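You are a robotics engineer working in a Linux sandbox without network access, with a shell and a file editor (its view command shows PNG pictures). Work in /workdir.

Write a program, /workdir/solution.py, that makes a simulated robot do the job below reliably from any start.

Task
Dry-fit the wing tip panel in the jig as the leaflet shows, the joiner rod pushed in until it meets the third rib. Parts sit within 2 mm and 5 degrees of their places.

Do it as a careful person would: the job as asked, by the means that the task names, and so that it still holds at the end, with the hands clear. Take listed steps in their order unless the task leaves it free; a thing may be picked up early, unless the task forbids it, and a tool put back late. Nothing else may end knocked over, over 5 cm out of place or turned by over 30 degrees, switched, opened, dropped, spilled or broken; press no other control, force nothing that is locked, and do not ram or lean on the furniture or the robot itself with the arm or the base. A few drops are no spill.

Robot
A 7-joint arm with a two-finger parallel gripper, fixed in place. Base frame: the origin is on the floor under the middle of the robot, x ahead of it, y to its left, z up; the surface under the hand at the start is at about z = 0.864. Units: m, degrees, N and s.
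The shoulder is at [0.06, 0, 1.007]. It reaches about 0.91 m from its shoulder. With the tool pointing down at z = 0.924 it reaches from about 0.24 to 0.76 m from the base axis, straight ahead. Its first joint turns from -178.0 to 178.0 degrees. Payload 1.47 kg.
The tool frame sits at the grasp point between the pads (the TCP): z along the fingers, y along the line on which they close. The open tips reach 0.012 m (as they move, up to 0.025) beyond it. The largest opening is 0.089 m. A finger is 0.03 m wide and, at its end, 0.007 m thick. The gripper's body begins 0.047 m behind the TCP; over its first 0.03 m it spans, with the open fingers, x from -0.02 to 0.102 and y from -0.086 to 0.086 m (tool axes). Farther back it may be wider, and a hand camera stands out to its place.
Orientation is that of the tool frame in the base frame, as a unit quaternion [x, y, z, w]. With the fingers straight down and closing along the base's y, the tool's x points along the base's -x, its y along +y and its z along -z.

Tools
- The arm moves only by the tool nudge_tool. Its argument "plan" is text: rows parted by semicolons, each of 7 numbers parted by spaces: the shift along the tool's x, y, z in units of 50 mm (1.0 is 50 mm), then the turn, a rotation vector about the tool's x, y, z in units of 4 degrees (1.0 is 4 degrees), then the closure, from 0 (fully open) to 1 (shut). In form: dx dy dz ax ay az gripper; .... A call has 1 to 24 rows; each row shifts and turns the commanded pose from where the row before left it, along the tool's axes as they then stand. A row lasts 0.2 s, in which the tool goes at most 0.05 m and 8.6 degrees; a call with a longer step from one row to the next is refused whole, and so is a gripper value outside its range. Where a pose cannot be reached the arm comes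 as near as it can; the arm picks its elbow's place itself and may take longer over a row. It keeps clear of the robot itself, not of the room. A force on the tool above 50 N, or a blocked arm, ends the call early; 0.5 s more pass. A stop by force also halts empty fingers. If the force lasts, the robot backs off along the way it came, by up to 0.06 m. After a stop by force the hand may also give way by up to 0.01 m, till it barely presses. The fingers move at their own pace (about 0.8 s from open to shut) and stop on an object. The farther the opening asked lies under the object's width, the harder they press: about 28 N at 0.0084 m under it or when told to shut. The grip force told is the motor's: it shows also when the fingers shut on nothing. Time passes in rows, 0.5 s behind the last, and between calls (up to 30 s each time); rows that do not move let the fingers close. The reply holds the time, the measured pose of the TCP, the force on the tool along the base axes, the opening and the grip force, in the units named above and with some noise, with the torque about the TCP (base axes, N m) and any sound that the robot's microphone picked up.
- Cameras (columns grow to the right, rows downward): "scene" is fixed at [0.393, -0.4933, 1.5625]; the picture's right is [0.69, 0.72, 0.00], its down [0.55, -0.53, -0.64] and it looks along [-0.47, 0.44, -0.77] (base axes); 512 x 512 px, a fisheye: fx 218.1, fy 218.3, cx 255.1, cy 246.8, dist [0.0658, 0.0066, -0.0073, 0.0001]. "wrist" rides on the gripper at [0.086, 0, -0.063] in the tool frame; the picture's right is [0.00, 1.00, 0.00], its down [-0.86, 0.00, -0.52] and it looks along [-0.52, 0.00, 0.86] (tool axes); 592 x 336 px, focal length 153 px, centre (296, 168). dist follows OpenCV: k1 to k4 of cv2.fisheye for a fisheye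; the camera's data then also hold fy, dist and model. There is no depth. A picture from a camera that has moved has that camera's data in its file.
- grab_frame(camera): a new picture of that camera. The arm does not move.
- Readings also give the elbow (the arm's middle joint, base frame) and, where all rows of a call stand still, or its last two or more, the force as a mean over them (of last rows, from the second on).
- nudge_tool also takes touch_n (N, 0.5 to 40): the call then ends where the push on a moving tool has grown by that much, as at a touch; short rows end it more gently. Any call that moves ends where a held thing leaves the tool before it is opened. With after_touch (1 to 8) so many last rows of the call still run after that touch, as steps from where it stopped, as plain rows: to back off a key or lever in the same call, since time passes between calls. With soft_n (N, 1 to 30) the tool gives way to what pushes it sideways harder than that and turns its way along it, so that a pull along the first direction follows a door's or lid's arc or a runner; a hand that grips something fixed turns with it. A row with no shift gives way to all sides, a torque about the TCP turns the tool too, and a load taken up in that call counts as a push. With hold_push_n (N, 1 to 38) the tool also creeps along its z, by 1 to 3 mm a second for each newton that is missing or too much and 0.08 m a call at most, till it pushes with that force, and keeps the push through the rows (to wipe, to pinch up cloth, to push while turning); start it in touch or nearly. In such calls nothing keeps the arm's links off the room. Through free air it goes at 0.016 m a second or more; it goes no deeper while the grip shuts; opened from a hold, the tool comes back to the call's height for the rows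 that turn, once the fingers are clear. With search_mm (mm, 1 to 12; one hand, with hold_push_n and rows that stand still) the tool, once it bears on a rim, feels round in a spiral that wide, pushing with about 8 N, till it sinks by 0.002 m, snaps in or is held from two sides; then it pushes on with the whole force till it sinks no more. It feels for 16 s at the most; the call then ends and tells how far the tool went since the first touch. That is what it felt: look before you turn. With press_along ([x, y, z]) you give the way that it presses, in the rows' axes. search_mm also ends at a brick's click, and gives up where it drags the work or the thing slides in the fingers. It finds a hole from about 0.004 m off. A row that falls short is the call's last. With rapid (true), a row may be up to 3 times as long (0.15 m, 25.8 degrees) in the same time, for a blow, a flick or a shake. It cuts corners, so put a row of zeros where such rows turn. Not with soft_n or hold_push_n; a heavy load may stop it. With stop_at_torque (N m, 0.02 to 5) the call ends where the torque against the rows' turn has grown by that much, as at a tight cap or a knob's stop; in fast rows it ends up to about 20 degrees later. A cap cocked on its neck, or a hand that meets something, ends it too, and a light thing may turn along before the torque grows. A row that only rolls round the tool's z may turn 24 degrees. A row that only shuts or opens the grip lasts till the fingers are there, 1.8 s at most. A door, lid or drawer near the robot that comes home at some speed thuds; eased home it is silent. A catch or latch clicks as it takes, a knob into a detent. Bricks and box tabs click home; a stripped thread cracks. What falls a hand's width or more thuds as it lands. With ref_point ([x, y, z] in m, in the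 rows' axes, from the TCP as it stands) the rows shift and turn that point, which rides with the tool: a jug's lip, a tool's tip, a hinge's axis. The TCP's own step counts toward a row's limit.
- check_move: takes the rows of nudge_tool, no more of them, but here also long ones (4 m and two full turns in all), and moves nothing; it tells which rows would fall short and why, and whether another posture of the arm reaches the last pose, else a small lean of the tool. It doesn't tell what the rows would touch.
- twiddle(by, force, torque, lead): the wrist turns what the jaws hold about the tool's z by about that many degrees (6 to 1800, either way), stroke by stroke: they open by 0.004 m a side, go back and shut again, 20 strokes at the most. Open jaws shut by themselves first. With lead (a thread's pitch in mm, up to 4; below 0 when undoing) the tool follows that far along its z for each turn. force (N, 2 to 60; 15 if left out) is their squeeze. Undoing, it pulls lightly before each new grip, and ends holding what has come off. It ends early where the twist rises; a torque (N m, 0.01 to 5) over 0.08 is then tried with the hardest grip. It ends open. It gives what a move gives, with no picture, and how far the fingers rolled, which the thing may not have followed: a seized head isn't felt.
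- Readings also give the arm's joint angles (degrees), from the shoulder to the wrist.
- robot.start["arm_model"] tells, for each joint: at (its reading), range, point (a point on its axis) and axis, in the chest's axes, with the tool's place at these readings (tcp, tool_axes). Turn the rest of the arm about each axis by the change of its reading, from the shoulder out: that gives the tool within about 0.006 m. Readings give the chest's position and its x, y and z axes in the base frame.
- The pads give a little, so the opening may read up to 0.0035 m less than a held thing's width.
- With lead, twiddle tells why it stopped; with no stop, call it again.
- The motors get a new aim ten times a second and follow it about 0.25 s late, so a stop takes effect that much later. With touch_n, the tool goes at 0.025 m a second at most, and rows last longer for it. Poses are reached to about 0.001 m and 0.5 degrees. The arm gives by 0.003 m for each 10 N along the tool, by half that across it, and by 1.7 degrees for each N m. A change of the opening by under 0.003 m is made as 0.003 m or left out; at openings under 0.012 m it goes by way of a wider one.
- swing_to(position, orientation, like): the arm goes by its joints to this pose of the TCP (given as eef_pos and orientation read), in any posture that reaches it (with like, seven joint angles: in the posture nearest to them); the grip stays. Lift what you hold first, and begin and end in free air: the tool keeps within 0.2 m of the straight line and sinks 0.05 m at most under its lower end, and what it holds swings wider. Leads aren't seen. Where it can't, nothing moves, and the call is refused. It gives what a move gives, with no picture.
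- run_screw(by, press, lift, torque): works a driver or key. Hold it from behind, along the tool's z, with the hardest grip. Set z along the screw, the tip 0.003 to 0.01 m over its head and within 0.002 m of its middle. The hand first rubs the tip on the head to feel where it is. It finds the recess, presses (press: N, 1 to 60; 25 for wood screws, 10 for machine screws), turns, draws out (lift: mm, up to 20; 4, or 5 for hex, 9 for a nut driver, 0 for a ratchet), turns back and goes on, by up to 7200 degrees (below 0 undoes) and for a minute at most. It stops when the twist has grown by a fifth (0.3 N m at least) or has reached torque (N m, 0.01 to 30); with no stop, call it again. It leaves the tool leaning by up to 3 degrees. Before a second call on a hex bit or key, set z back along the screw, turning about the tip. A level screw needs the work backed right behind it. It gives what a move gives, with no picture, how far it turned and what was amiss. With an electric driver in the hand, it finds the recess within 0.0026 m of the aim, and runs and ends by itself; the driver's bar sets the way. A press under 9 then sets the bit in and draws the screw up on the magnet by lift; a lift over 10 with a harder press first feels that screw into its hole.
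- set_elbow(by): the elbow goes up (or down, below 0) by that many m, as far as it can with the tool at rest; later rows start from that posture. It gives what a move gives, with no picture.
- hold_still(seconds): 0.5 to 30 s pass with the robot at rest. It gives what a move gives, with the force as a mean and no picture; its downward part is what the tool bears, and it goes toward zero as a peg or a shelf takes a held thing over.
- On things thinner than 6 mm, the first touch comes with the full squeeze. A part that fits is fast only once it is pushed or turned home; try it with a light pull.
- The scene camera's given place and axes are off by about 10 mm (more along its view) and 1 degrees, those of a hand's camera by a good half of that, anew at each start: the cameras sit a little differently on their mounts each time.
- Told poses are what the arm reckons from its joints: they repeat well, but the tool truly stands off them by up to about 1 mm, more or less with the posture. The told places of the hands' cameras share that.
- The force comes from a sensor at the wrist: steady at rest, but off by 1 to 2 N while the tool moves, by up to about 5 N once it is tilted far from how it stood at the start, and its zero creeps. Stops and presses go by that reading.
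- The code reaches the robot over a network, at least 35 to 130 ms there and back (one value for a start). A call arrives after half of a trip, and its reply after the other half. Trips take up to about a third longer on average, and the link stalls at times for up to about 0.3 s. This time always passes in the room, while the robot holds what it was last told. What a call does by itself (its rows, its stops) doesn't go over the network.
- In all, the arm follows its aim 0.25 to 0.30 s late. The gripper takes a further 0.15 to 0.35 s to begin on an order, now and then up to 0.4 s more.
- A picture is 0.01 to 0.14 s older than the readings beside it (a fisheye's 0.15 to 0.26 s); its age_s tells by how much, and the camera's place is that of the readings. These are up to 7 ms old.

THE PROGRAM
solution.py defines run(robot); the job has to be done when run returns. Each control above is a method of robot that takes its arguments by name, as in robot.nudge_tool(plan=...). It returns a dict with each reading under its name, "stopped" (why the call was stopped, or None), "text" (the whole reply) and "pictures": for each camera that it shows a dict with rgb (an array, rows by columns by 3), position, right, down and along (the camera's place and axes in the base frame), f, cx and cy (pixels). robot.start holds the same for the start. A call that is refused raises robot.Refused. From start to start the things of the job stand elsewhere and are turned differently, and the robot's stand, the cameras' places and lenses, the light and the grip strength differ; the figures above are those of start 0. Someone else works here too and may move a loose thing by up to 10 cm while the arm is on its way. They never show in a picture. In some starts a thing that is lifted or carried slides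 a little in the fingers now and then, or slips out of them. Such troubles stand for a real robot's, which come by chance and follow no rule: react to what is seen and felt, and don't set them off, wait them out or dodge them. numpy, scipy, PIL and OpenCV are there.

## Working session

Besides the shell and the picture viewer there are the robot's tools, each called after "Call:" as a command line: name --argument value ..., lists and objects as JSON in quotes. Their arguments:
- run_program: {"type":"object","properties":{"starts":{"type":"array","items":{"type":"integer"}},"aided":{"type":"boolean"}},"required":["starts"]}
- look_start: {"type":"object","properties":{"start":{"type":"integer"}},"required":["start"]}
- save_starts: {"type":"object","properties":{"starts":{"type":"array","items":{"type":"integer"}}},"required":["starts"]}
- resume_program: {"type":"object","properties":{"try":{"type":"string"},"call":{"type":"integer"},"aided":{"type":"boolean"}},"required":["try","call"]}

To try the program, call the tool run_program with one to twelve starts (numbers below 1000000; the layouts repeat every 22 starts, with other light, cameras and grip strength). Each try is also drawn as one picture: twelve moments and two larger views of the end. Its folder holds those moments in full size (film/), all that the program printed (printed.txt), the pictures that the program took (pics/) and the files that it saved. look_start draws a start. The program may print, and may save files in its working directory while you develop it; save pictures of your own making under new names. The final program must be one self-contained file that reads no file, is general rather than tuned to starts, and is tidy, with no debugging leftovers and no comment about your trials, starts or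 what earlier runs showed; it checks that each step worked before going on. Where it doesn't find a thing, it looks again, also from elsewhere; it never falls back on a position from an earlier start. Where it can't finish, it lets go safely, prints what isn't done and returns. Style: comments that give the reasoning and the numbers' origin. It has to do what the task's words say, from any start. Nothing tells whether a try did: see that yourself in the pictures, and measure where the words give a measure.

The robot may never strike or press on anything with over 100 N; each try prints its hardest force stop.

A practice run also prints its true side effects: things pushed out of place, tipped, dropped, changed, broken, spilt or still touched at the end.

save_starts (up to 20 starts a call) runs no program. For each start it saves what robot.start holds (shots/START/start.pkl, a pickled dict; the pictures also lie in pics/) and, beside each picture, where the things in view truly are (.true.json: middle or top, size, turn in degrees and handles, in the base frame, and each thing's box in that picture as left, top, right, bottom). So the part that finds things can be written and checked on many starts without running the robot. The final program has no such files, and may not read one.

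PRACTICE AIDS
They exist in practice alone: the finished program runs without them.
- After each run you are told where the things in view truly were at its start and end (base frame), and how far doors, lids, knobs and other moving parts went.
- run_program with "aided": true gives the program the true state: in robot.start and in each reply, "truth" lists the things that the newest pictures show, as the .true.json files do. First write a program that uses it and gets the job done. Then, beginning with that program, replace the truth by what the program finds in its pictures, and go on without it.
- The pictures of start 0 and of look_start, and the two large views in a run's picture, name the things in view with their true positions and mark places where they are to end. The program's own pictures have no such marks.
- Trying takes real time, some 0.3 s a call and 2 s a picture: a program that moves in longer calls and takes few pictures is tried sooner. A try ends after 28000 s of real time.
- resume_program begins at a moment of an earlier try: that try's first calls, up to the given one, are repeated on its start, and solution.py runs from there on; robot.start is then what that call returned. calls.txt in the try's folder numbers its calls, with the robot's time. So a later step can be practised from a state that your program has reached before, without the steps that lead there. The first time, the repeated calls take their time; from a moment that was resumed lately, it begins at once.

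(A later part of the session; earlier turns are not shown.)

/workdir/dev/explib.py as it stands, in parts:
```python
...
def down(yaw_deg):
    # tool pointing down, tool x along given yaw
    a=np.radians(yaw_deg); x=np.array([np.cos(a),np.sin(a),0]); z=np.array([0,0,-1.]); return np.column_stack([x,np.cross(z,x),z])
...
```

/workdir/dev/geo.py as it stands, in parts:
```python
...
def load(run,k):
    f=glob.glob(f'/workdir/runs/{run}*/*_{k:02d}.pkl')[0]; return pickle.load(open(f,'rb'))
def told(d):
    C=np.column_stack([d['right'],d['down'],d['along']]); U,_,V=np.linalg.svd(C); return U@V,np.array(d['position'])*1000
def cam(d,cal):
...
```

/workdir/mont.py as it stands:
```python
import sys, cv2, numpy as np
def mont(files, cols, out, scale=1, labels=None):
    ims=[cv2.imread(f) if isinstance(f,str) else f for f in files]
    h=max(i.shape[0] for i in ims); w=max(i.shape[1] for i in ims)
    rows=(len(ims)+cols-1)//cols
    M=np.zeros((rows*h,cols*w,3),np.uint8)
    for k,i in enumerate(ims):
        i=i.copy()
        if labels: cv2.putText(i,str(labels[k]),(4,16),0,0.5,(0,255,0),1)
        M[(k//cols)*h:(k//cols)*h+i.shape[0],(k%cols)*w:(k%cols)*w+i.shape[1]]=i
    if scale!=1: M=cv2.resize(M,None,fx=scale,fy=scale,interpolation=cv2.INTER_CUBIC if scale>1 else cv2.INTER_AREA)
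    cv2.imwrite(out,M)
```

View /workdir/v/a.png

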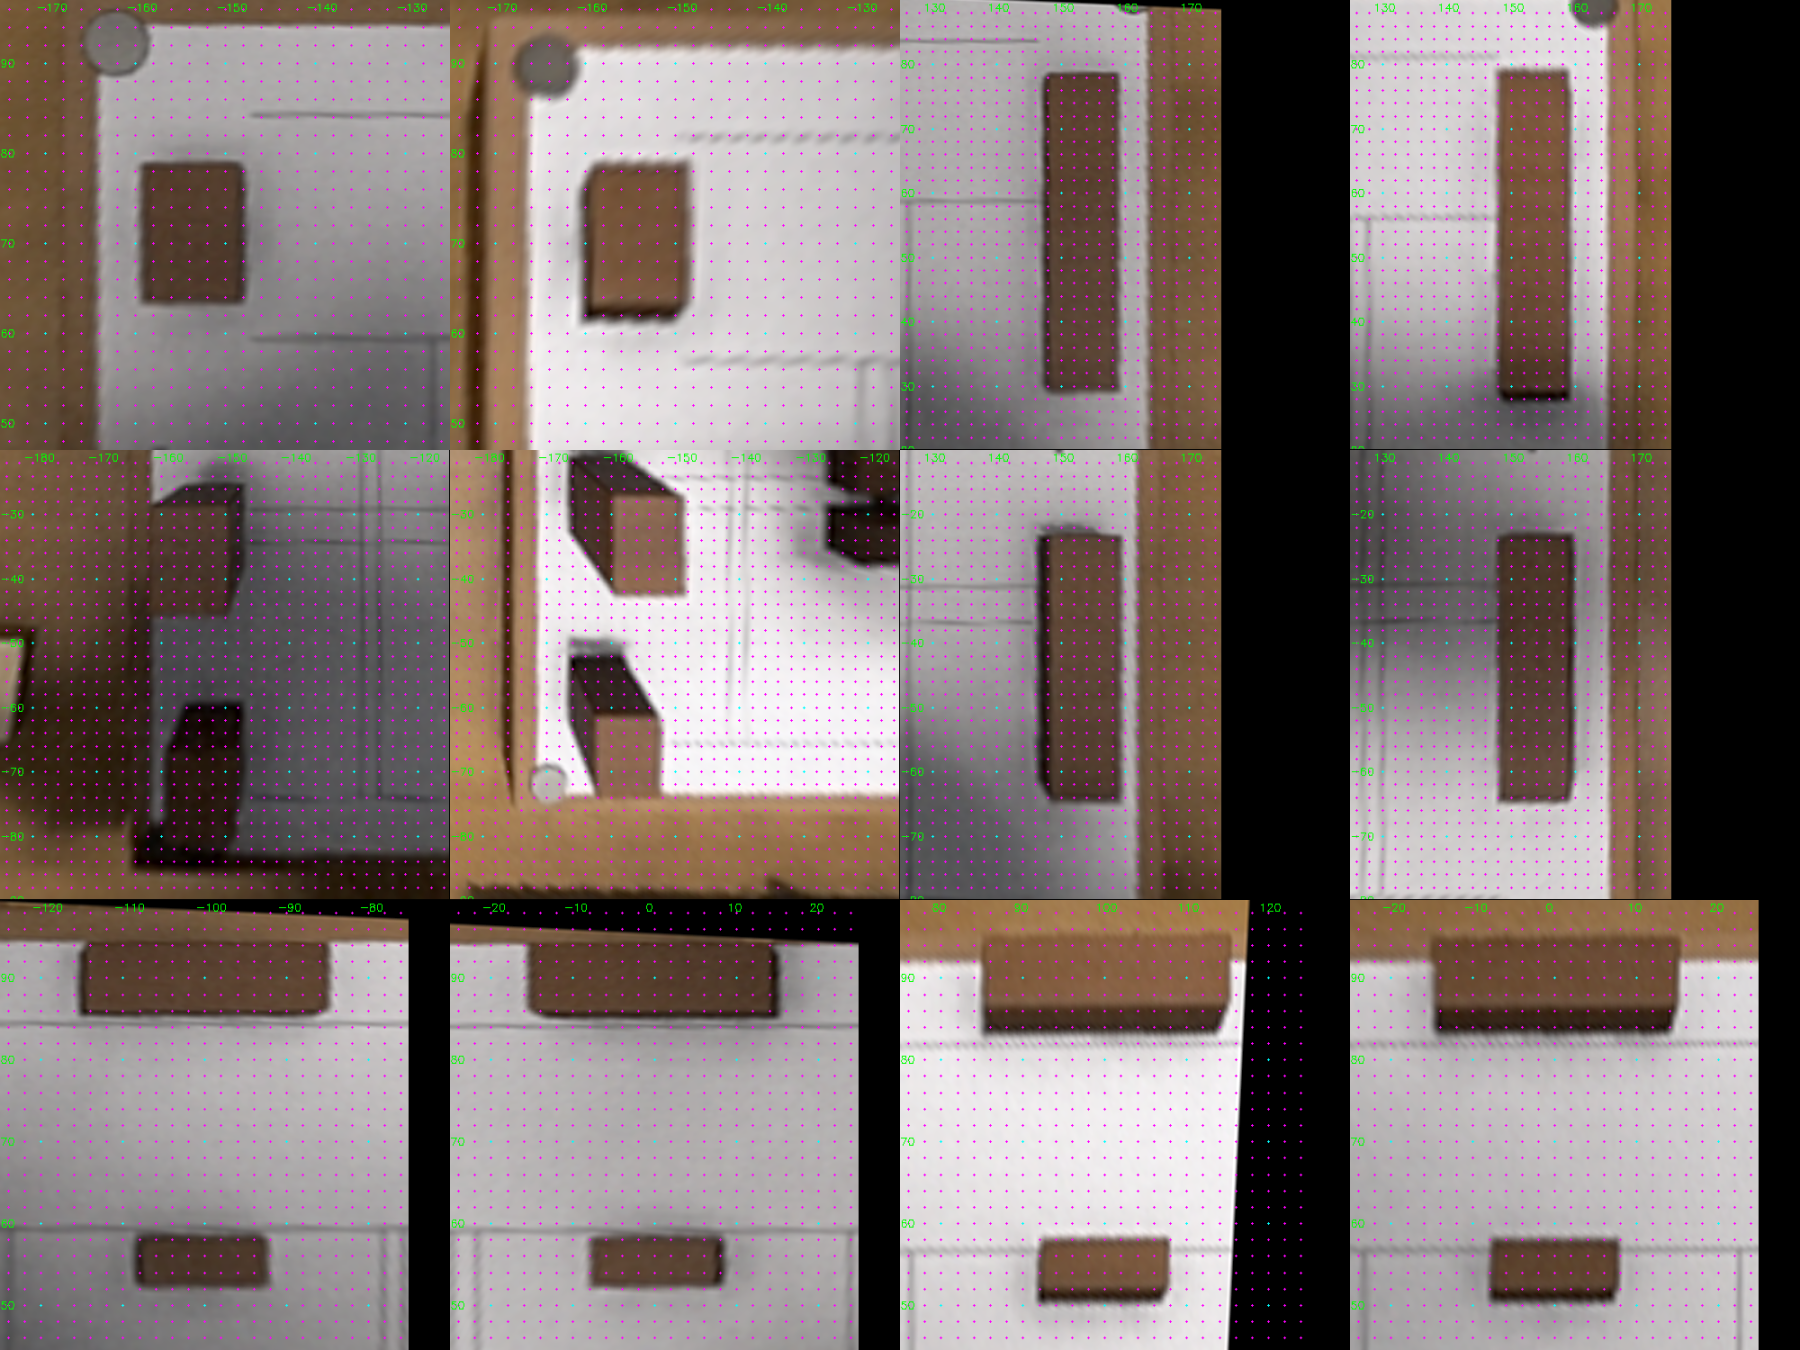

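```bash
mkdir -p /workdir/src; cd /workdir/src
cat > 10_geometry.py <<'E'
"""Dry-fits a model wing's tip panel in its jig, in the order of the leaflet.

Lengths are in mm and angles in degrees; a pose is a 4 x 4 matrix with its z axis up.
"""
from collections import namedtuple

import cv2
import numpy as np
from numpy.linalg import inv, norm
from scipy.spatial.transform import Rotation


class Trouble(Exception):
    """A step did not work out; the text says what was seen or felt."""


# ---------------------------------------------------------------- poses

def frame(x=0.0, y=0.0, z=0.0, yaw=0.0, pitch=0.0, roll=0.0):
    pose = np.eye(4)
    pose[:3, :3] = Rotation.from_euler("ZYX", [yaw, pitch, roll], degrees=True).as_matrix()
    pose[:3, 3] = x, y, z
    return pose


def twist(six):
    """The pose for a shift and a rotation vector."""
    pose = np.eye(4)
    pose[:3, :3] = Rotation.from_rotvec(six[3:], degrees=True).as_matrix()
    pose[:3, 3] = six[:3]
    return pose


def untwist(pose):
    return np.r_[pose[:3, 3], Rotation.from_matrix(pose[:3, :3]).as_rotvec(degrees=True)]


def carry(pose, points):
    return np.asarray(points, float) @ pose[:3, :3].T + pose[:3, 3]


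def angles(pose):
    """Yaw, pitch and roll, as frame takes them."""
    return Rotation.from_matrix(pose[:3, :3]).as_euler("ZYX", degrees=True)


def level(pose, z=None):
    """The same place and heading without any tilt."""
    return frame(pose[0, 3], pose[1, 3], pose[2, 3] if z is None else z, angles(pose)[0])


def wrap(angle):
    return (angle + 180) % 360 - 180


# ---------------------------------------------------------------- solids

class Prism:
    """An outline drawn out along one axis. The outline is given in the two axes that follow
    that one (y z, z x or x y); the far cap may slope along the outline's second axis."""

    def __init__(self, outline, axis, low, high, slope=0.0):
        flat = np.array(outline, float)
        after = np.roll(flat, -1, axis=0)
        if np.sum(flat[:, 0] * after[:, 1] - flat[:, 1] * after[:, 0]) < 0:
            flat = flat[::-1]
        self.outline, self.low, self.high, self.slope = flat, low, high, slope
        self.sides = np.roll(flat, -1, axis=0) - flat
        self.order = [(axis + 1) % 3, (axis + 2) % 3, axis]

        count = len(flat)
        near = np.c_[flat, np.full(count, low)]
        far = np.c_[flat, high + slope * flat[:, 1]]
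        out = np.c_[self.sides[:, 1], -self.sides[:, 0], np.zeros(count)]
        out /= norm(out, axis=1, keepdims=True)
        under, over = np.tile([0, 0, -1.0], (count, 1)), np.tile([0, -slope, 1.0], (count, 1))
        # An edge is its two ends and the normals of the two faces that meet in it.
        edges = np.vstack([np.stack([near, np.roll(near, -1, axis=0), out, under], axis=1),
                           np.stack([far, np.roll(far, -1, axis=0), out, over], axis=1),
                           np.stack([near, far, out, np.roll(out, 1, axis=0)], axis=1)])
        self.edges = edges[..., np.argsort(self.order)]
        self.bounds = np.array([near.min(axis=0), far.max(axis=0)])

    def blocks(self, starts, ways):
        """Which of these rays pass through the solid."""
        starts, ways = starts[:, self.order], ways[:, self.order] + 1e-12
        spans = (self.bounds[:, None] - starts) / ways
        near = np.flatnonzero(np.maximum(spans.min(axis=0).max(axis=1), 0) < spans.max(axis=0).min(axis=1))
        blocked = np.zeros(len(starts), bool)
        if len(near):
            start, way = starts[near, None], ways[near, None]
            gap = self.outline - start[..., :2]
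            across = way[..., 0] * self.sides[:, 1] - way[..., 1] * self.sides[:, 0] + 1e-12
            run = (gap[..., 0] * self.sides[:, 1] - gap[..., 1] * self.sides[:, 0]) / across
            share = (gap[..., 0] * way[..., 1] - gap[..., 1] * way[..., 0]) / across
            wall = (share >= 0) & (share < 1)
            hit = start + run[..., None] * way
            between = (hit[..., 2] > self.low) & (hit[..., 2] < self.high + self.slope * hit[..., 1])
            blocked[near] = (wall & between & (run > 0)).any(axis=1)
            # A cap is met inside the outline if an odd number of walls lies beyond that point.
            for height, slope in ((self.low, 0.0), (self.high, self.slope)):
                cap = (height + slope * start[..., 1] - start[..., 2]) / (way[..., 2] - slope * way[..., 1])
                blocked[near] |= (cap[:, 0] > 0) & ((wall & (run > cap)).sum(axis=1) % 2 == 1)
        return blocked


def box(x0, x1, y0, y1, z0, z1):
    return Prism([(x0, y0), (x1, y0), (x1, y1), (x0, y1)], 2, z0, z1)


def round_bar(length, diameter):
    turn = np.radians(np.arange(0, 360, 15))
    return Prism(diameter / 2 * np.c_[np.cos(turn), np.sin(turn)], 0, -length / 2, length / 2)


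# A shape is a list of prisms; a body is a shape at a pose.
Body = namedtuple("Body", "shape pose")
E
cat > 20_kit.py <<'E'


# ---------------------------------------------------------------- the kit
# All sizes were measured in close pictures of the parts. The jig's frame has its origin in the
# middle of the plan, x from root to tip and y from the leading to the trailing edge.

BENCH_Z = 864.0                  # the task's figure; the fingertips feel for the true height
BOARD = 16.3                     # the plan lies this far over the bench
STATIONS = (-125, -75, -25, 25, 75, 125)
SPAR_Y = -35.0
RIB_Y = -10.0                    # a rib's middle; its slot is 25 ahead of that
BORE = (-10.5, 13.0)             # y and z of the holes for the rod


def clamp_jaw(x, side):
    section = [(1.8, 0), (10.9, 0), (10.9, 8.6), (3.0, 8.6), (1.8, 6.7)]
    return Prism([(SPAR_Y + side * y, z) for y, z in section], 0, x - 8, x + 8)


JIG = [box(-165.2, 165.2, -95.2, 95.2, -0.01, 0),
       box(-159.4, -148.4, -42.8, -27.3, 0, 25.8), box(-159.4, -148.4, -80.8, -67.4, 0, 17.5),
       box(-159.4, -148.4, 63.2, 78.9, 0, 4.4),
       box(148.4, 159.4, 29.2, 78.9, 0, 4.2), box(148.4, 159.4, -64.8, -23.4, 0, 9.5)]
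for _x in (-100, 0, 100):
    JIG += [clamp_jaw(_x, 1), clamp_jaw(_x, -1),
            box(_x - 8, _x + 8, 52.2, 58.4, 0, 3.3), box(_x - 15, _x + 15, 85.7, 95.5, 0, 4.1)]


def notched(depth_from, depth_to):
    """The six notches along one side of a 295 mm stick, as (x, depth) corners."""
    corners = [(-147.5, depth_from)]
    for x in STATIONS:
        corners += [(x - 1.8, depth_from), (x - 1.8, depth_to), (x + 1.8, depth_to), (x + 1.8, depth_from)]
    return corners + [(147.5, depth_from)]


# Flat parts have their origin in the middle of the underside, round ones on the axis.
SPAR = [Prism([(z, x) for x, z in notched(18, 9)] + [(0, 147.5), (0, -147.5)], 1, -1.5, 1.5)]
TRAILING_EDGE = [Prism(notched(-13, -6.3) + [(147.5, 13), (-147.5, 13)], 2, 0, 4.5, slope=-7 / 26)]
TOP_SPAR = [box(-136.5, 136.5, -3, 3, 0, 6)]
DOWEL = [round_bar(273, 6)]
ROD = [round_bar(130, 10)]

_CHEEK = [(-55, 22.9), (-47, 25), (-38, 26.5)]
_BACK = [(-10, 26.6), (0, 25.3), (15, 22.7), (30, 18.9), (45, 14.7), (60, 9.9)]
_CHIN = [(-57, 1), (-66, 2.1), (-72.5, 5), (-74.7, 9), (-72.5, 12.5)]
RIB = [Prism(_CHIN + [(-67.4, 16.5), (-67.4, 10.5), (-60.6, 10.5), (-60.6, 20.5)] + _CHEEK
             + [(-28.3, 27), (-28.3, 21), (-21.7, 21), (-21.7, 27)] + _BACK
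             + [(75, 5), (75, 0), (-23.3, 0), (-23.3, 9), (-26.7, 9), (-26.7, 0), (-45, 0)], 0, -1.5, 1.5)]
# The tip block has the ribs' outline and origin, without the notches and the end of the tail.
TIP_BLOCK = [Prism(_CHIN + [(-67.4, 16.5), (-60.6, 20.5)] + _CHEEK + [(-25, 27)] + _BACK
                   + [(68, 7.3), (68, 0), (-23.1, 0), (-23.1, 18), (-26.9, 18), (-26.9, 0), (-45, 0)], 0, -10, 10)]

# The three grey-blue stands, each with its origin on the bench.
RIB_HOLDER = [box(-90, 90, -65, 60, 0, 8), box(-90, 90, -52, -42, 8, 15.5), box(-90, 90, 29, 41, 8, 15.5)]
STICK_REST = [box(-80, 80, -54, 50, 0, 3), box(-80, -70, -54, 50, 3, 18), box(70, 80, -54, 50, 3, 18)]
E
cat > 30_vision.py <<'E'


# ---------------------------------------------------------------- seeing

# The hand's frame stands upright between the fingertips, with x toward the camera.
# Nearly shut, the tips reach 25 mm beyond the tool frame, which points down.
TOOL = frame(z=25, roll=180)


def tip_height(opening):
    """How far the fingertips stand over the hand's origin; the fingers swing on an arc."""
    return np.interp(opening, [0, 8, 13, 27, 36, 60, 89], [0.8, -0.1, -0.3, -0.1, 0.5, 4.5, 12.8])


def hand_shape(opening):
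    """Fingers, links and palm, with a margin: what the hand hides from its own camera."""
    inner, tip = opening / 2 - 1, tip_height(opening) - 1.5
    side = [(inner, tip), (inner + 10, tip), (inner + 11, tip + 15), (inner + 17, tip + 20),
            (inner + 22, tip + 40), (95, 66), (95, 90), (inner, 90)]
    return [Prism([(sign * y, z) for y, z in side], 0, -17, 17) for sign in (1, -1)] + [box(-25, 25, -95, 95, 66, 120)]


class Camera:
    """The wrist camera's lens and its place on the hand, as told at first and as measured later."""

    def __init__(self, picture, hand):
        self.told = self.mount = inv(hand) @ self.told_pose(picture)
        self.focal = picture["f"]
        self.centre = np.array([picture["cx"], picture["cy"]]) - 0.5     # pixel middles count from 0

    @staticmethod
    def told_pose(picture):
        pose = np.eye(4)
        axes = np.column_stack([picture["right"], picture["down"], picture["along"]])
        pose[:3, :3] = Rotation.from_matrix(axes).as_matrix()
        pose[:3, 3] = 1000 * np.array(picture["position"])
        return pose


class View:
    """One wrist picture and the pose of the hand that took it."""

    def __init__(self, camera, picture, hand, opening):
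        self.camera, self.hand = camera, hand.copy()
        # The camera's axes are told with one more decimal than the tool's quaternion.
        self.hand[:3, :3] = (Camera.told_pose(picture) @ inv(camera.told))[:3, :3]
        self.image = picture["rgb"].astype(np.float32) / 255
        self.gripper = Body(hand_shape(opening), self.hand)

    @property
    def eye(self):
        return self.hand @ self.camera.mount

    def pixels(self, points):
        local = carry(inv(self.eye), points)
        return local[..., :2] / np.maximum(local[..., 2:], 1e-3) * self.camera.focal + self.camera.centre

    def colours(self, pixels, image=None, method=cv2.INTER_CUBIC):
        pixels = np.clip(pixels, -10, 2000).astype(np.float32)
        return cv2.remap(self.image if image is None else image, pixels[..., 0], pixels[..., 1], method,
                         borderMode=cv2.BORDER_REPLICATE)

    def shows(self, points, bodies=()):
        """Which points lie inside the picture, with neither the hand nor these bodies in the way."""
        pixels = self.pixels(points)
        shown = np.all((pixels > 4) & (pixels < np.array(self.image.shape[1::-1]) - 5), axis=1)
        for body in (self.gripper, *bodies):
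            left = np.flatnonzero(shown)
            back = inv(body.pose)
            starts = carry(back, points[left])
            ways = carry(back, self.eye[:3, 3]) - starts
            ways /= norm(ways, axis=1, keepdims=True)
            for prism in body.shape:
                shown[left[prism.blocks(starts + 0.3 * ways, ways)]] = False
        return shown

    def outline(self, pose, parts, others=(), spacing=2.5):
        """Points on the edges that should show of the parts (bodies within the frame at pose),
        in that frame, and the edges' normals in the picture."""
        edges = []
        for part in parts:
            own = np.vstack([prism.edges for prism in part.shape]) @ part.pose[:3, :3].T
            own[:, :2] += part.pose[:3, 3]
            edges.append(own)
        edges = np.vstack(edges)
        ends = self.pixels(carry(pose, edges[:, :2]))
        counts = np.clip(norm(ends[:, 1] - ends[:, 0], axis=1) / spacing, 0.6, 150).round().astype(int)
        edges = np.repeat(edges, counts, axis=0)
        share = np.concatenate([(np.arange(count) + 0.5) / count for count in counts])
        along = edges[:, 1] - edges[:, 0]
        points = edges[:, 0] + share[:, None] * along
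        facing = np.einsum("nij,nj->ni", edges[:, 2:], carry(inv(pose), self.eye[:3, 3]) - points) > 0
        sharp = np.sum(edges[:, 2] * edges[:, 3], axis=1) < 0.6
        keep = np.flatnonzero((facing[:, 0] != facing[:, 1]) | (facing[:, 0] & sharp))
        placed = [Body(part.shape, pose @ part.pose) for part in parts]
        keep = keep[self.shows(carry(pose, points[keep]), [*placed, *others])]
        points, along = points[keep], along[keep]
        run = self.pixels(carry(pose, points + 0.01 * along)) - self.pixels(carry(pose, points))
        return points, run[:, ::-1] * [-1, 1] / (norm(run, axis=1, keepdims=True) + 1e-12)

    def nearest_edges(self, pixels, normals, reach):
        """How far along each normal the nearest good edge lies (px), and a weight for it."""
        steps = np.arange(-reach - 1, reach + 1.01, 0.25)
        line = pixels[:, None] + steps[:, None] * normals[:, None]
        aside = (normals[:, ::-1] * [-1, 1])[:, None]
        profile = sum(self.colours(line + shift * aside) for shift in (-0.8, 0, 0.8)) / 3
        # Contrast counts relative to the brightness, since the arm's shadow is deep.
        contrast = norm(profile[:, 4:] - profile[:, :-4], axis=2) / (profile.mean(axis=(1, 2))[:, None] + 0.2)
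        before, peak, after, steps = contrast[:, :-2], contrast[:, 1:-1], contrast[:, 2:], steps[3:-3]
        merit = peak * ((peak >= before) & (peak > after)) * np.exp(-(steps / reach) ** 2)
        best = np.arange(len(pixels)), merit.argmax(axis=1)
        bend = np.minimum(before[best] - 2 * peak[best] + after[best], -1e-9)
        offsets = steps[best[1]] + np.clip(0.125 * (before[best] - after[best]) / bend, -0.25, 0.25)
        return offsets, np.clip((peak[best] - 0.05) / 0.15, 0, 1) * (merit[best] > 0)

    def edge_strength(self, pixels, normals):
        """0 to 1: how clearly an edge with that normal runs through each pixel."""
        smooth = cv2.GaussianBlur(self.image, (0, 0), 0.6)
        scale = cv2.blur(self.image.mean(axis=2), (5, 5))[..., None] + 0.2
        dx, dy = (self.colours(pixels, cv2.Sobel(smooth, -1, *way, scale=1 / 8) / scale, cv2.INTER_LINEAR)
                  for way in ((1, 0), (0, 1)))
        nx, ny = normals.astype(np.float32).T[..., None]
        clear = np.maximum(norm(dx * nx + dy * ny, axis=-1) - norm(dy * nx - dx * ny, axis=-1), 0)
        return clear / (clear + 0.12)


def alone(shape):
    return [Body(shape, np.eye(4))]


def slopes(function, count):
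    """The function's value at zero and its derivatives there, on a last axis."""
    value = function(np.zeros(count))
    return value, np.stack([(function(step) - value) / 0.01 for step in 0.01 * np.eye(count)], axis=-1)


def robust_step(residuals, jacobian, weights, scale, sigma, prior):
    """One weighted least squares step that outliers hardly pull on. The unknowns stand at
    prior and are held to zero with the spreads in sigma. Also gives the spreads that are left."""
    hold = 1 / np.maximum(sigma, 1e-4) ** 2
    step = np.zeros(len(hold))
    for _ in range(6):
        # An edge point is good to about 0.4 px, as neighbours share their errors.
        trust = weights / (1 + ((residuals - jacobian @ step) / scale) ** 2) / 0.4 ** 2
        matrix = jacobian.T @ (trust[:, None] * jacobian) + np.diag(hold)
        step = np.linalg.solve(matrix, jacobian.T @ (trust * residuals) - hold * prior)
    return step, np.sqrt(np.diag(inv(matrix)))


Fit = namedtuple("Fit", "pose support spread")


def fit(views, pose, parts, sigma, others=(), reaches=(2, 1.5, 1.25)):
    """Moves a group of parts till their edges lie on those in the views. Sigma tells how far the
    pose may be off in its own axes; support is the share of the edges that were found."""
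    guess, support, spread = pose, 0.0, np.array(sigma, float)
    for reach in reaches:
        found = []
        for view in views:
            points, normals = view.outline(pose, parts, others)
            if len(points):
                pixels, jacobian = slopes(lambda six: view.pixels(carry(pose @ twist(six), points)), 6)
                found.append((*view.nearest_edges(pixels, normals, reach), np.einsum("ni,nij->nj", normals, jacobian)))
        if sum(len(entry[0]) for entry in found) < 8:
            return Fit(guess, 0.0, np.array(sigma, float))
        offsets, weights, jacobian = map(np.concatenate, zip(*found))
        step, spread = robust_step(offsets, jacobian, weights, reach / 3, sigma, untwist(inv(guess) @ pose))
        pose = pose @ twist(step)
        support = np.mean((np.abs(offsets - jacobian @ step) < 0.7) & (weights > 0.2))
    return Fit(pose, support, spread)


def comb(view, pose, parts, spans, steps, others=()):
    """Tries every pose on a grid round the given one, spans to either side in its own six axes.
    Gives the pose whose edges lie best on the picture's, and how well they do."""
    points, normals = view.outline(pose, parts, others)
    if len(points) < 8:
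        return pose, 0.0
    every = len(points) // 350 + 1
    points, normals = points[::every], normals[::every]
    axes = [np.arange(-np.ceil(span / step), np.ceil(span / step) + 1) * step
            for span, step in zip(spans, np.broadcast_to(steps, 6))]
    grid = np.stack(np.meshgrid(*axes), axis=-1).reshape(-1, 6)
    scores = []
    for some in np.array_split(grid, len(grid) // 1500 + 1):
        turned = points @ Rotation.from_rotvec(some[:, 3:], degrees=True).as_matrix().transpose(0, 2, 1)
        scores.append(view.edge_strength(view.pixels(carry(pose, turned + some[:, None, :3])), normals).mean(axis=1))
    scores = np.concatenate(scores)
    return pose @ twist(grid[scores.argmax()]), scores.max()


class Map:
    """What a view shows of a level plane, as if seen from straight above."""
    CELL = 2.5

    def __init__(self, view, middle, radius):
        self.middle = np.array(middle, float)
        ticks = np.arange(-int(radius / self.CELL), int(radius / self.CELL) + 1) * self.CELL
        self.points = self.middle + np.stack(np.meshgrid(ticks, ticks, [0.0]), axis=-1)[:, :, 0]
        self.shown = view.shows(self.points.reshape(-1, 3)).reshape(len(ticks), -1)
        self.rgb = view.colours(view.pixels(self.points), cv2.GaussianBlur(view.image, (0, 0), 0.5), cv2.INTER_LINEAR)

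    def patches(self, likeness, length, width, count=3):
        """The best places for a rectangle that is alike inside and unlike round its rim, as
        (contrast, pose), with the pose's x along the length."""
        likeness = (likeness * self.shown).astype(np.float32)
        size, hub = likeness.shape, (len(likeness) // 2,) * 2
        inner = np.array([int(length / self.CELL) | 1, int(width / self.CELL) | 1])
        outer = inner + 10
        best, heading = np.full(size, -1.0), np.zeros(size)
        for yaw in range(0, 180, 3):
            turn = cv2.getRotationMatrix2D(hub, yaw, 1)
            turned = cv2.warpAffine(likeness, turn, size)
            inside, around = (cv2.boxFilter(turned, -1, cells.tolist(), normalize=False, borderType=cv2.BORDER_CONSTANT)
                              for cells in (inner, outer))
            contrast = inside / inner.prod() - (around - inside) / (outer.prod() - inner.prod())
            contrast = cv2.warpAffine(contrast, turn, size, flags=cv2.INTER_LINEAR | cv2.WARP_INVERSE_MAP)
            heading[contrast > best] = yaw
            best = np.maximum(best, contrast)
        found = []
        for _ in range(count):
            cell = np.unravel_index(best.argmax(), size)
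            found.append((best[cell], frame(*self.points[cell], heading[cell])))
            best[norm(self.points - self.points[cell], axis=2) < 0.6 * length] = -1
        return found


def ramp(values, low, high):
    return np.clip((values - low) / (high - low), 0, 1)


def paper_white(rgb):
    """Wood has at most 0.7 as much blue as red; the floor and the rack are dark."""
    return ramp(rgb[..., 2] / (rgb[..., 0] + 0.01), 0.72, 0.85) * ramp(rgb.min(axis=-1), 0.3, 0.5)
E
cat > 40_arm.py <<'E'


# ---------------------------------------------------------------- moving

SHOULDER = np.array([60.0, 0.0])
FULL_OPENING = 88.8


def bearing(pose):
    """The direction from the shoulder to a pose."""
    x, y = pose[:2, 3] - SHOULDER
    return np.degrees(np.arctan2(y, x))


def wrist_turn(pose):
    """The hand's heading against the arm's; the last joint follows it, and ends at 175 degrees."""
    return wrap(angles(pose)[0] - bearing(pose))


class Arm:
    """Moves the hand frame. Rows count from the commanded pose, so that is kept as the aim."""

    def __init__(self, robot):
        self.robot = robot
        self.closure = 0.0
        self.note(robot.start)
        self.aim = self.pose
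        self.camera = Camera(robot.start["pictures"]["wrist"], self.pose)

    def note(self, reply):
        tool = np.eye(4)
        tool[:3, :3] = Rotation.from_quat(reply["orientation"]).as_matrix()
        tool[:3, 3] = 1000 * np.array(reply["eef_pos"])
        self.pose = tool @ inv(TOOL)
        self.opening = 1000 * reply["grip_width"]
        self.force = np.array(reply["contact_force"], float)
        self.torque = np.array(reply["torque"], float)
        self.reply = reply

    def look(self):
        picture = self.robot.grab_frame(camera="wrist")["pictures"]["wrist"]
        return View(self.camera, picture, self.pose, self.opening)

    def way_to(self, goal, stride):
        """Poses along the straight line; the wrist turns the way round that avoids its stop."""
        start, end = np.r_[self.aim[:3, 3], angles(self.aim)], np.r_[goal[:3, 3], angles(goal)]
        end[3] = start[3] + wrap(bearing(goal) - bearing(self.aim)) + wrist_turn(goal) - wrist_turn(self.aim)
        count = int(max(norm(end[:3] - start[:3]) / stride, np.abs(end[3:] - start[3:]).sum() / 8)) + 1
        return [frame(*pose) for pose in np.linspace(start, end, count + 1)[1:]]

    def plan(self, poses):
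        rows = []
        for before, after in zip([self.aim, *poses], poses):
            row = untwist(inv(before @ TOOL) @ after @ TOOL) / [50, 50, 50, 4, 4, 4]
            rows.append(" ".join(f"{value:.5f}" for value in (*row, self.closure)))
        return "; ".join(rows)

    def follow(self, poses, **options):
        """Runs through the poses, one row each. Tells why the robot stopped early, if it did."""
        for first in range(0, len(poses), 24):
            some = poses[first:first + 24]
            self.note(self.robot.nudge_tool(plan=self.plan(some), **options))
            if self.reply["stopped"]:
                self.aim = min([self.aim, *some], key=lambda pose: norm(pose[:3, 3] - self.pose[:3, 3])).copy()
                self.aim[:3, 3] = self.pose[:3, 3]
                return self.reply["stopped"]
            self.aim = some[-1]
        return None

    def go(self, goal, stride=40):
        """A move through free air."""
        stopped = self.follow(self.way_to(goal, stride))
        miss = untwist(inv(goal) @ self.pose)
        if stopped or norm(miss[:3]) > 4 or norm(miss[3:]) > 2:
            self.aim = self.pose
            raise Trouble(f"the arm did not get through ({stopped or 'out of reach'})")

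    def swing(self, goal):
        """A move by the joints, into the posture with the elbow up and the wrist unwound."""
        tool = goal @ TOOL
        like = [bearing(goal), 10, 0, 90, 0, 80, -wrist_turn(goal)]
        self.note(self.robot.swing_to(position=(tool[:3, 3] / 1000).tolist(), like=[float(angle) for angle in like],
                                      orientation=Rotation.from_matrix(tool[:3, :3]).as_quat().tolist()))
        self.aim = self.pose if self.reply["stopped"] else goal

    def rise(self, z, stride=40):
        if self.aim[2, 3] < z - 0.5:
            self.go(frame(z=z - self.aim[2, 3]) @ self.aim, stride)

    def travel(self, goal, clear):
        """Up to a clear height, across and down."""
        self.rise(clear)
        self.go(frame(z=max(clear - goal[2, 3], 0)) @ goal)
        if goal[2, 3] < clear:
            self.go(goal)

    def feel(self, goal, force, stride=5):
        """Moves till the push has grown by that force; tells whether it met something."""
        return bool(self.follow(self.way_to(goal, stride), touch_n=force))

    def set_opening(self, opening):
        self.closure = float(np.clip(1 - opening / FULL_OPENING, 0, 1))

    def grip(self, opening):
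        """Works the fingers with the arm at rest."""
        self.set_opening(opening)
        self.follow([self.aim] * 3)
E
```

```text
(no output)
```

```bash
cd /workdir/src
cat >> 30_vision.py <<'E'


def calibrate(camera, views, seen, height):
    """Measures the camera's mount and lens from views of the jig with the hand turned different
    ways. Seen holds the jig's pose as each view has it, height is the plan's as the fingertips
    felt it. Gives the jig's pose."""
    marks = []
    for view, pose in zip(views, seen):
        points, normals = view.outline(pose, alone(JIG))
        pixels = view.pixels(carry(pose, points))
        offsets, weights = view.nearest_edges(pixels, normals, 1.25)
        marks.append((points, normals, pixels + offsets[:, None] * normals, weights))
    mount, focal, centre, jig = camera.mount, camera.focal, camera.centre, level(seen[-1], height)

    def places(unknowns):
        camera.mount = mount @ twist(unknowns[:6])
        camera.focal, camera.centre = focal + unknowns[6], centre + unknowns[7:9]
        result = []
        for view, (points, normals, found, _), slip in zip(views, marks, unknowns[15:].reshape(-1, 6)):
            pose = view.hand @ twist(slip) @ inv(view.hand) @ jig @ twist(unknowns[9:15])
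            result.append(np.sum((view.pixels(carry(pose, points)) - found) * normals, axis=1))
        return np.concatenate(result)

    # The mount is off by some 6 mm and 0.6 degrees, and the arm by about 0.4 mm in each posture.
    sigma = np.r_[[8] * 3, [1] * 3, 2, 1, 1, 20, 20, 0.15, 0.2, 0.2, 5, np.tile([0.4] * 3 + [0.12] * 3, len(views))]
    weights, unknowns = np.concatenate([mark[3] for mark in marks]), np.zeros(len(sigma))
    for scale in (30, 3, 0.5, 0.4):
        misses, jacobian = slopes(lambda change: places(unknowns + change), len(sigma))
        unknowns = unknowns + robust_step(-misses, jacobian, weights, scale, sigma, unknowns)[0]
    if np.median(np.abs(places(unknowns))) > 0.5:
        raise Trouble("the views of the jig do not agree")
    return jig @ twist(unknowns[9:15])
E
cd /workdir; cat > dev/lib.py <<'E'
# offline access to the program's parts
import sys, glob, pickle, json, time
sys.path.insert(0,'/workdir')
from mont import mont
for _f in sorted(glob.glob('/workdir/src/[1-7]*.py')): exec(compile(open(_f).read(),_f,'exec'))
np.set_printoptions(precision=2,suppress=True,linewidth=170)
def old(run,k,cam=None):
    d=pickle.load(open(glob.glob(f'/workdir/runs/{run}*/*_{k:02d}.pkl')[0],'rb'))
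    T=np.eye(4); T[:3,:3]=d['R']; T[:3,3]=d['eef']*1000; hand=T@inv(TOOL)
    if cam is None: cam=Camera(d,hand)
    return View(cam,d,hand,d['w']*1000)
class FakeRobot:
    def __init__(s,n): s.start=pickle.load(open(f'/workdir/shots/{n}/start.pkl','rb'))
def paint(view,groups=(),scale=2,gamma=.7,others=()):
    im=cv2.resize(view.image[...,::-1],None,fx=scale,fy=scale,interpolation=cv2.INTER_CUBIC); im=(255*np.clip(im,0,1)**gamma).astype(np.uint8)
    cols=[(0,255,0),(255,0,255),(255,255,0),(0,0,255),(0,255,255)]
    for k,(pose,parts) in enumerate(groups):
        p,n=view.outline(pose,parts,others,1.5)
        for q in (view.pixels(carry(pose,p))+.5)*scale-.5: im[int(round(q[1])),int(round(q[0]))]=cols[k%5]
    return im
def six(p): return np.r_[p[:3,3],angles(p)]
E
cat > /tmp/a.py <<'E'
exec(open('/workdir/dev/lib.py').read())
ims=[]
for s in range(40):
    r=FakeRobot(s); a=Arm(r); v=View(a.camera,r.start['pictures']['wrist'],a.pose,a.opening)
    t=time.time(); m=Map(v,[*SHOULDER,BENCH_Z+BOARD],900); P=m.patches(paper_white(m.rgb),330,190)
    print(s,round(time.time()-t,2),[(round(c,2),six(p)[[0,1,3]].round().tolist()) for c,p in P])
V=[old('006',0)]; V+=[old('006',k,V[0].camera) for k in (1,6,10,19,12)]
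J=frame(267,523,880,-45); seen=[]
for v in V:
    t=time.time(); p,sc=comb(v,J,alone(JIG),(8,8,6,0,0,0),(1.5,1.5,2,1,1,1)); t1=time.time(); f=fit([v],p,alone(JIG),[5,5,5,1,1,1],reaches=(3,2,1.5,1.25)); seen.append(f.pose)
    print(sc,six(p),six(f.pose),f.support,f.spread,t1-t,time.time()-t1)
t=time.time(); J=calibrate(V[0].camera,V,seen,880.5); c=V[0].camera; print(six(J),untwist(inv(c.told)@c.mount),c.focal,c.centre,time.time()-t)
for v in V:
    f=fit([v],J,alone(JIG),[1,1,1,.4,.4,.4]); print(untwist(inv(J)@f.pose),f.support); ims.append(paint(v,[(f.pose,alone(JIG))]))
mont(ims[::2]+[ims[5]],2,'v/a.png',.8)
E
python3 /tmp/a.py
```

```text
0 1.09 [(np.float64(0.9), [402.0, 455.0, 135.0]), (np.float64(0.29), [792.0, 768.0, 177.0]), (np.float64(0.19), [538.0, 310.0, 132.0])]
1 1.15 [(np.float64(0.86), [415.0, 520.0, 135.0]), (np.float64(0.32), [700.0, 535.0, 126.0]), (np.float64(0.19), [550.0, 375.0, 132.0])]
2 1.05 [(np.float64(0.87), [300.0, 488.0, 135.0]), (np.float64(0.35), [865.0, 602.0, 90.0]), (np.float64(0.22), [595.0, 462.0, 114.0])]
3 0.86 [(np.float64(0.62), [282.0, 508.0, 135.0]), (np.float64(0.37), [622.0, 780.0, 111.0]), (np.float64(0.2), [570.0, 518.0, 108.0])]
4 0.75 [(np.float64(0.8), [360.0, 488.0, 135.0]), (np.float64(0.35), [665.0, 462.0, 117.0]), (np.float64(0.17), [495.0, 342.0, 132.0])]
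5 0.78 [(np.float64(0.5), [382.0, 408.0, 135.0]), (np.float64(0.32), [585.0, 515.0, 111.0]), (np.float64(0.2), [788.0, 805.0, 0.0])]
6 0.79 [(np.float64(0.83), [268.0, 582.0, 135.0]), (np.float64(0.18), [132.0, 728.0, 132.0]), (np.float64(0.18), [402.0, 438.0, 132.0])]
7 0.86 [(np.float64(0.8), [270.0, 525.0, 135.0]), (np.float64(0.29), [630.0, 490.0, 108.0]), (np.float64(0.18), [415.0, 390.0, 138.0])]
8 0.8 [(np.float64(0.65), [272.0, 600.0, 135.0]), (np.float64(0.38), [102.0, -235.0, 177.0]), (np.float64(0.27), [358.0, 420.0, 90.0])]
9 0.75 [(np.float64(0.56), [432.0, 515.0, 135.0]), (np.float64(0.33), [710.0, 605.0, 108.0]), (np.float64(0.13), [478.0, 212.0, 150.0])]
10 0.82 [(np.float64(0.81), [345.0, 595.0, 135.0]), (np.float64(0.23), [698.0, 518.0, 117.0]), (np.float64(0.21), [490.0, 458.0, 138.0])]
11 0.84 [(np.float64(0.78), [382.0, 462.0, 135.0]), (np.float64(0.15), [518.0, 318.0, 132.0]), (np.float64(0.14), [238.0, 598.0, 138.0])]
12 0.9 [(np.float64(0.82), [400.0, 532.0, 135.0]), (np.float64(0.43), [45.0, -168.0, 150.0]), (np.float64(0.37), [710.0, 498.0, 117.0])]
13 0.73 [(np.float64(0.86), [335.0, 525.0, 135.0]), (np.float64(0.19), [470.0, 380.0, 132.0]), (np.float64(0.19), [665.0, 502.0, 132.0])]
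14 0.68 [(np.float64(0.76), [412.0, 528.0, 135.0]), (np.float64(0.21), [795.0, 805.0, 0.0]), (np.float64(0.2), [608.0, 562.0, 30.0])]
15 0.89 [(np.float64(0.85), [382.0, 488.0, 135.0]), (np.float64(0.42), [755.0, 812.0, 3.0]), (np.float64(0.18), [248.0, 632.0, 132.0])]
16 0.99 [(np.float64(0.8), [335.0, 515.0, 135.0]), (np.float64(0.33), [658.0, 482.0, 114.0]), (np.float64(0.18), [470.0, 370.0, 132.0])]
17 0.76 [(np.float64(0.88), [272.0, 605.0, 135.0]), (np.float64(0.21), [412.0, 462.0, 135.0]), (np.float64(0.16), [128.0, 740.0, 138.0])]
18 0.72 [(np.float64(0.82), [665.0, 222.0, 90.0]), (np.float64(0.27), [815.0, 92.0, 162.0]), (np.float64(0.18), [668.0, 422.0, 90.0])]
19 0.83 [(np.float64(0.88), [350.0, 525.0, 135.0]), (np.float64(0.18), [490.0, 382.0, 135.0]), (np.float64(0.18), [212.0, 668.0, 132.0])]
20 0.79 [(np.float64(0.89), [375.0, 562.0, 135.0]), (np.float64(0.22), [665.0, 580.0, 129.0]), (np.float64(0.22), [510.0, 418.0, 132.0])]
21 0.72 [(np.float64(0.61), [408.0, 458.0, 135.0]), (np.float64(0.36), [745.0, 430.0, 117.0]), (np.float64(0.14), [528.0, 300.0, 117.0])]
22 0.7 [(np.float64(0.82), [408.0, 455.0, 135.0]), (np.float64(0.25), [688.0, 478.0, 120.0]), (np.float64(0.17), [270.0, 598.0, 135.0])]
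23 0.78 [(np.float64(0.76), [415.0, 525.0, 135.0]), (np.float64(0.34), [760.0, 502.0, 105.0]), (np.float64(0.18), [558.0, 388.0, 135.0])]
24 0.77 [(np.float64(0.89), [302.0, 485.0, 135.0]), (np.float64(0.34), [865.0, 560.0, 90.0]), (np.float64(0.28), [602.0, 462.0, 114.0])]
25 0.73 [(np.float64(0.9), [272.0, 525.0, 135.0]), (np.float64(0.19), [135.0, 668.0, 135.0]), (np.float64(0.19), [408.0, 380.0, 132.0])]
26 0.68 [(np.float64(0.9), [370.0, 485.0, 135.0]), (np.float64(0.19), [228.0, 628.0, 135.0]), (np.float64(0.18), [505.0, 340.0, 132.0])]
27 0.77 [(np.float64(0.9), [300.0, 488.0, 135.0]), (np.float64(0.44), [72.0, -198.0, 165.0]), (np.float64(0.19), [165.0, 632.0, 132.0])]
28 0.82 [(np.float64(0.86), [272.0, 595.0, 135.0]), (np.float64(0.18), [128.0, 730.0, 138.0]), (np.float64(0.17), [415.0, 458.0, 138.0])]
29 0.88 [(np.float64(0.85), [262.0, 530.0, 135.0]), (np.float64(0.18), [575.0, 522.0, 108.0]), (np.float64(0.18), [405.0, 390.0, 135.0])]
30 0.91 [(np.float64(0.57), [262.0, 595.0, 135.0]), (np.float64(0.5), [220.0, -222.0, 135.0]), (np.float64(0.5), [475.0, -612.0, 120.0])]
31 0.65 [(np.float64(0.68), [428.0, 505.0, 135.0]), (np.float64(0.36), [682.0, 555.0, 117.0]), (np.float64(0.08), [292.0, 650.0, 132.0])]
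32 0.69 [(np.float64(0.84), [352.0, 575.0, 135.0]), (np.float64(0.24), [620.0, 598.0, 123.0]), (np.float64(0.2), [208.0, 710.0, 138.0])]
33 0.64 [(np.float64(0.91), [370.0, 480.0, 135.0]), (np.float64(0.5), [755.0, 812.0, 3.0]), (np.float64(0.26), [655.0, 470.0, 111.0])]
34 0.72 [(np.float64(0.69), [432.0, 492.0, 135.0]), (np.float64(0.11), [680.0, 542.0, 132.0]), (np.float64(0.1), [290.0, 635.0, 135.0])]
35 0.65 [(np.float64(0.83), [340.0, 532.0, 135.0]), (np.float64(0.2), [482.0, 390.0, 135.0]), (np.float64(0.17), [205.0, 678.0, 132.0])]
36 0.61 [(np.float64(0.89), [415.0, 515.0, 135.0]), (np.float64(0.42), [795.0, 805.0, 0.0]), (np.float64(0.2), [550.0, 370.0, 132.0])]
37 0.68 [(np.float64(0.71), [408.0, 460.0, 135.0]), (np.float64(0.13), [272.0, 605.0, 132.0]), (np.float64(0.11), [662.0, 515.0, 138.0])]
38 0.83 [(np.float64(0.84), [338.0, 518.0, 135.0]), (np.float64(0.19), [532.0, 552.0, 30.0]), (np.float64(0.17), [195.0, 658.0, 135.0])]
39 0.82 [(np.float64(0.89), [272.0, 598.0, 135.0]), (np.float64(0.24), [592.0, 565.0, 117.0]), (np.float64(0.19), [408.0, 452.0, 132.0])]
0.5630511 [260.64 520.88 878.   -45.     0.     0.  ] [261.31 521.   879.17 -44.47  -0.08  -0.43] 0.9142461964038727 [0.07 0.03 0.07 0.07 0.05 0.02] 0.06728982925415039 0.03799605369567871
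0.5369245 [260.64 520.88 878.   -45.     0.     0.  ] [261.12 521.7  879.03 -44.4   -0.11  -0.34] 0.860236220472441 [0.05 0.02 0.03 0.03 0.02 0.01] 0.08835673332214355 0.044233083724975586
0.48603272 [260.64 520.88 878.   -45.     0.     0.  ] [260.96 521.98 879.03 -44.34  -0.12  -0.29] 0.9275979557069847 [0.03 0.01 0.02 0.02 0.01 0.01] 0.09021878242492676 0.04723834991455078
0.5958744 [265.94 530.42 880.   -45.     0.     0.  ] [266.75 531.05 879.1  -44.44   0.49   0.15] 0.8533333333333334 [0.06 0.04 0.07 0.07 0.05 0.02] 0.07293963432312012 0.033521413803100586
0.547152 [271.24 516.64 878.   -45.     0.     0.  ] [270.87 516.35 879.03 -44.41  -0.75   0.09] 0.8196969696969697 [0.05 0.04 0.07 0.07 0.04 0.02] 0.07790994644165039 0.028714418411254883
0.4885203 [265.94 530.42 880.   -45.     0.     0.  ] [266.23 530.62 879.27 -44.35   0.42   0.24] 0.8793911007025761 [0.02 0.02 0.02 0.02 0.02 0.01] 0.06070113182067871 0.03462028503417969
[268.49 523.67 880.5  -44.71  -0.12   0.19] [ 3.77 -3.16 -6.46  0.21 -0.18  0.26] 154.66697572303323 [295.45 168.44] 0.24481916427612305
[ 0.46 -0.2  -0.75 -0.06  0.   -0.08] 0.9165487977369166
[-0.09 -0.1  -0.06  0.03 -0.02 -0.  ] 0.8610271903323263
[-0.49  0.03  0.62  0.09 -0.02  0.06] 0.9306846999154691
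[ 0.28  0.18 -0.2  -0.05  0.05 -0.04] 0.848585690515807
[ 0.22  0.19 -0.49 -0.07 -0.07 -0.01] 0.8202764976958525
[-0.09 -0.24  0.7   0.05 -0.02  0.06] 0.8840236686390532
```

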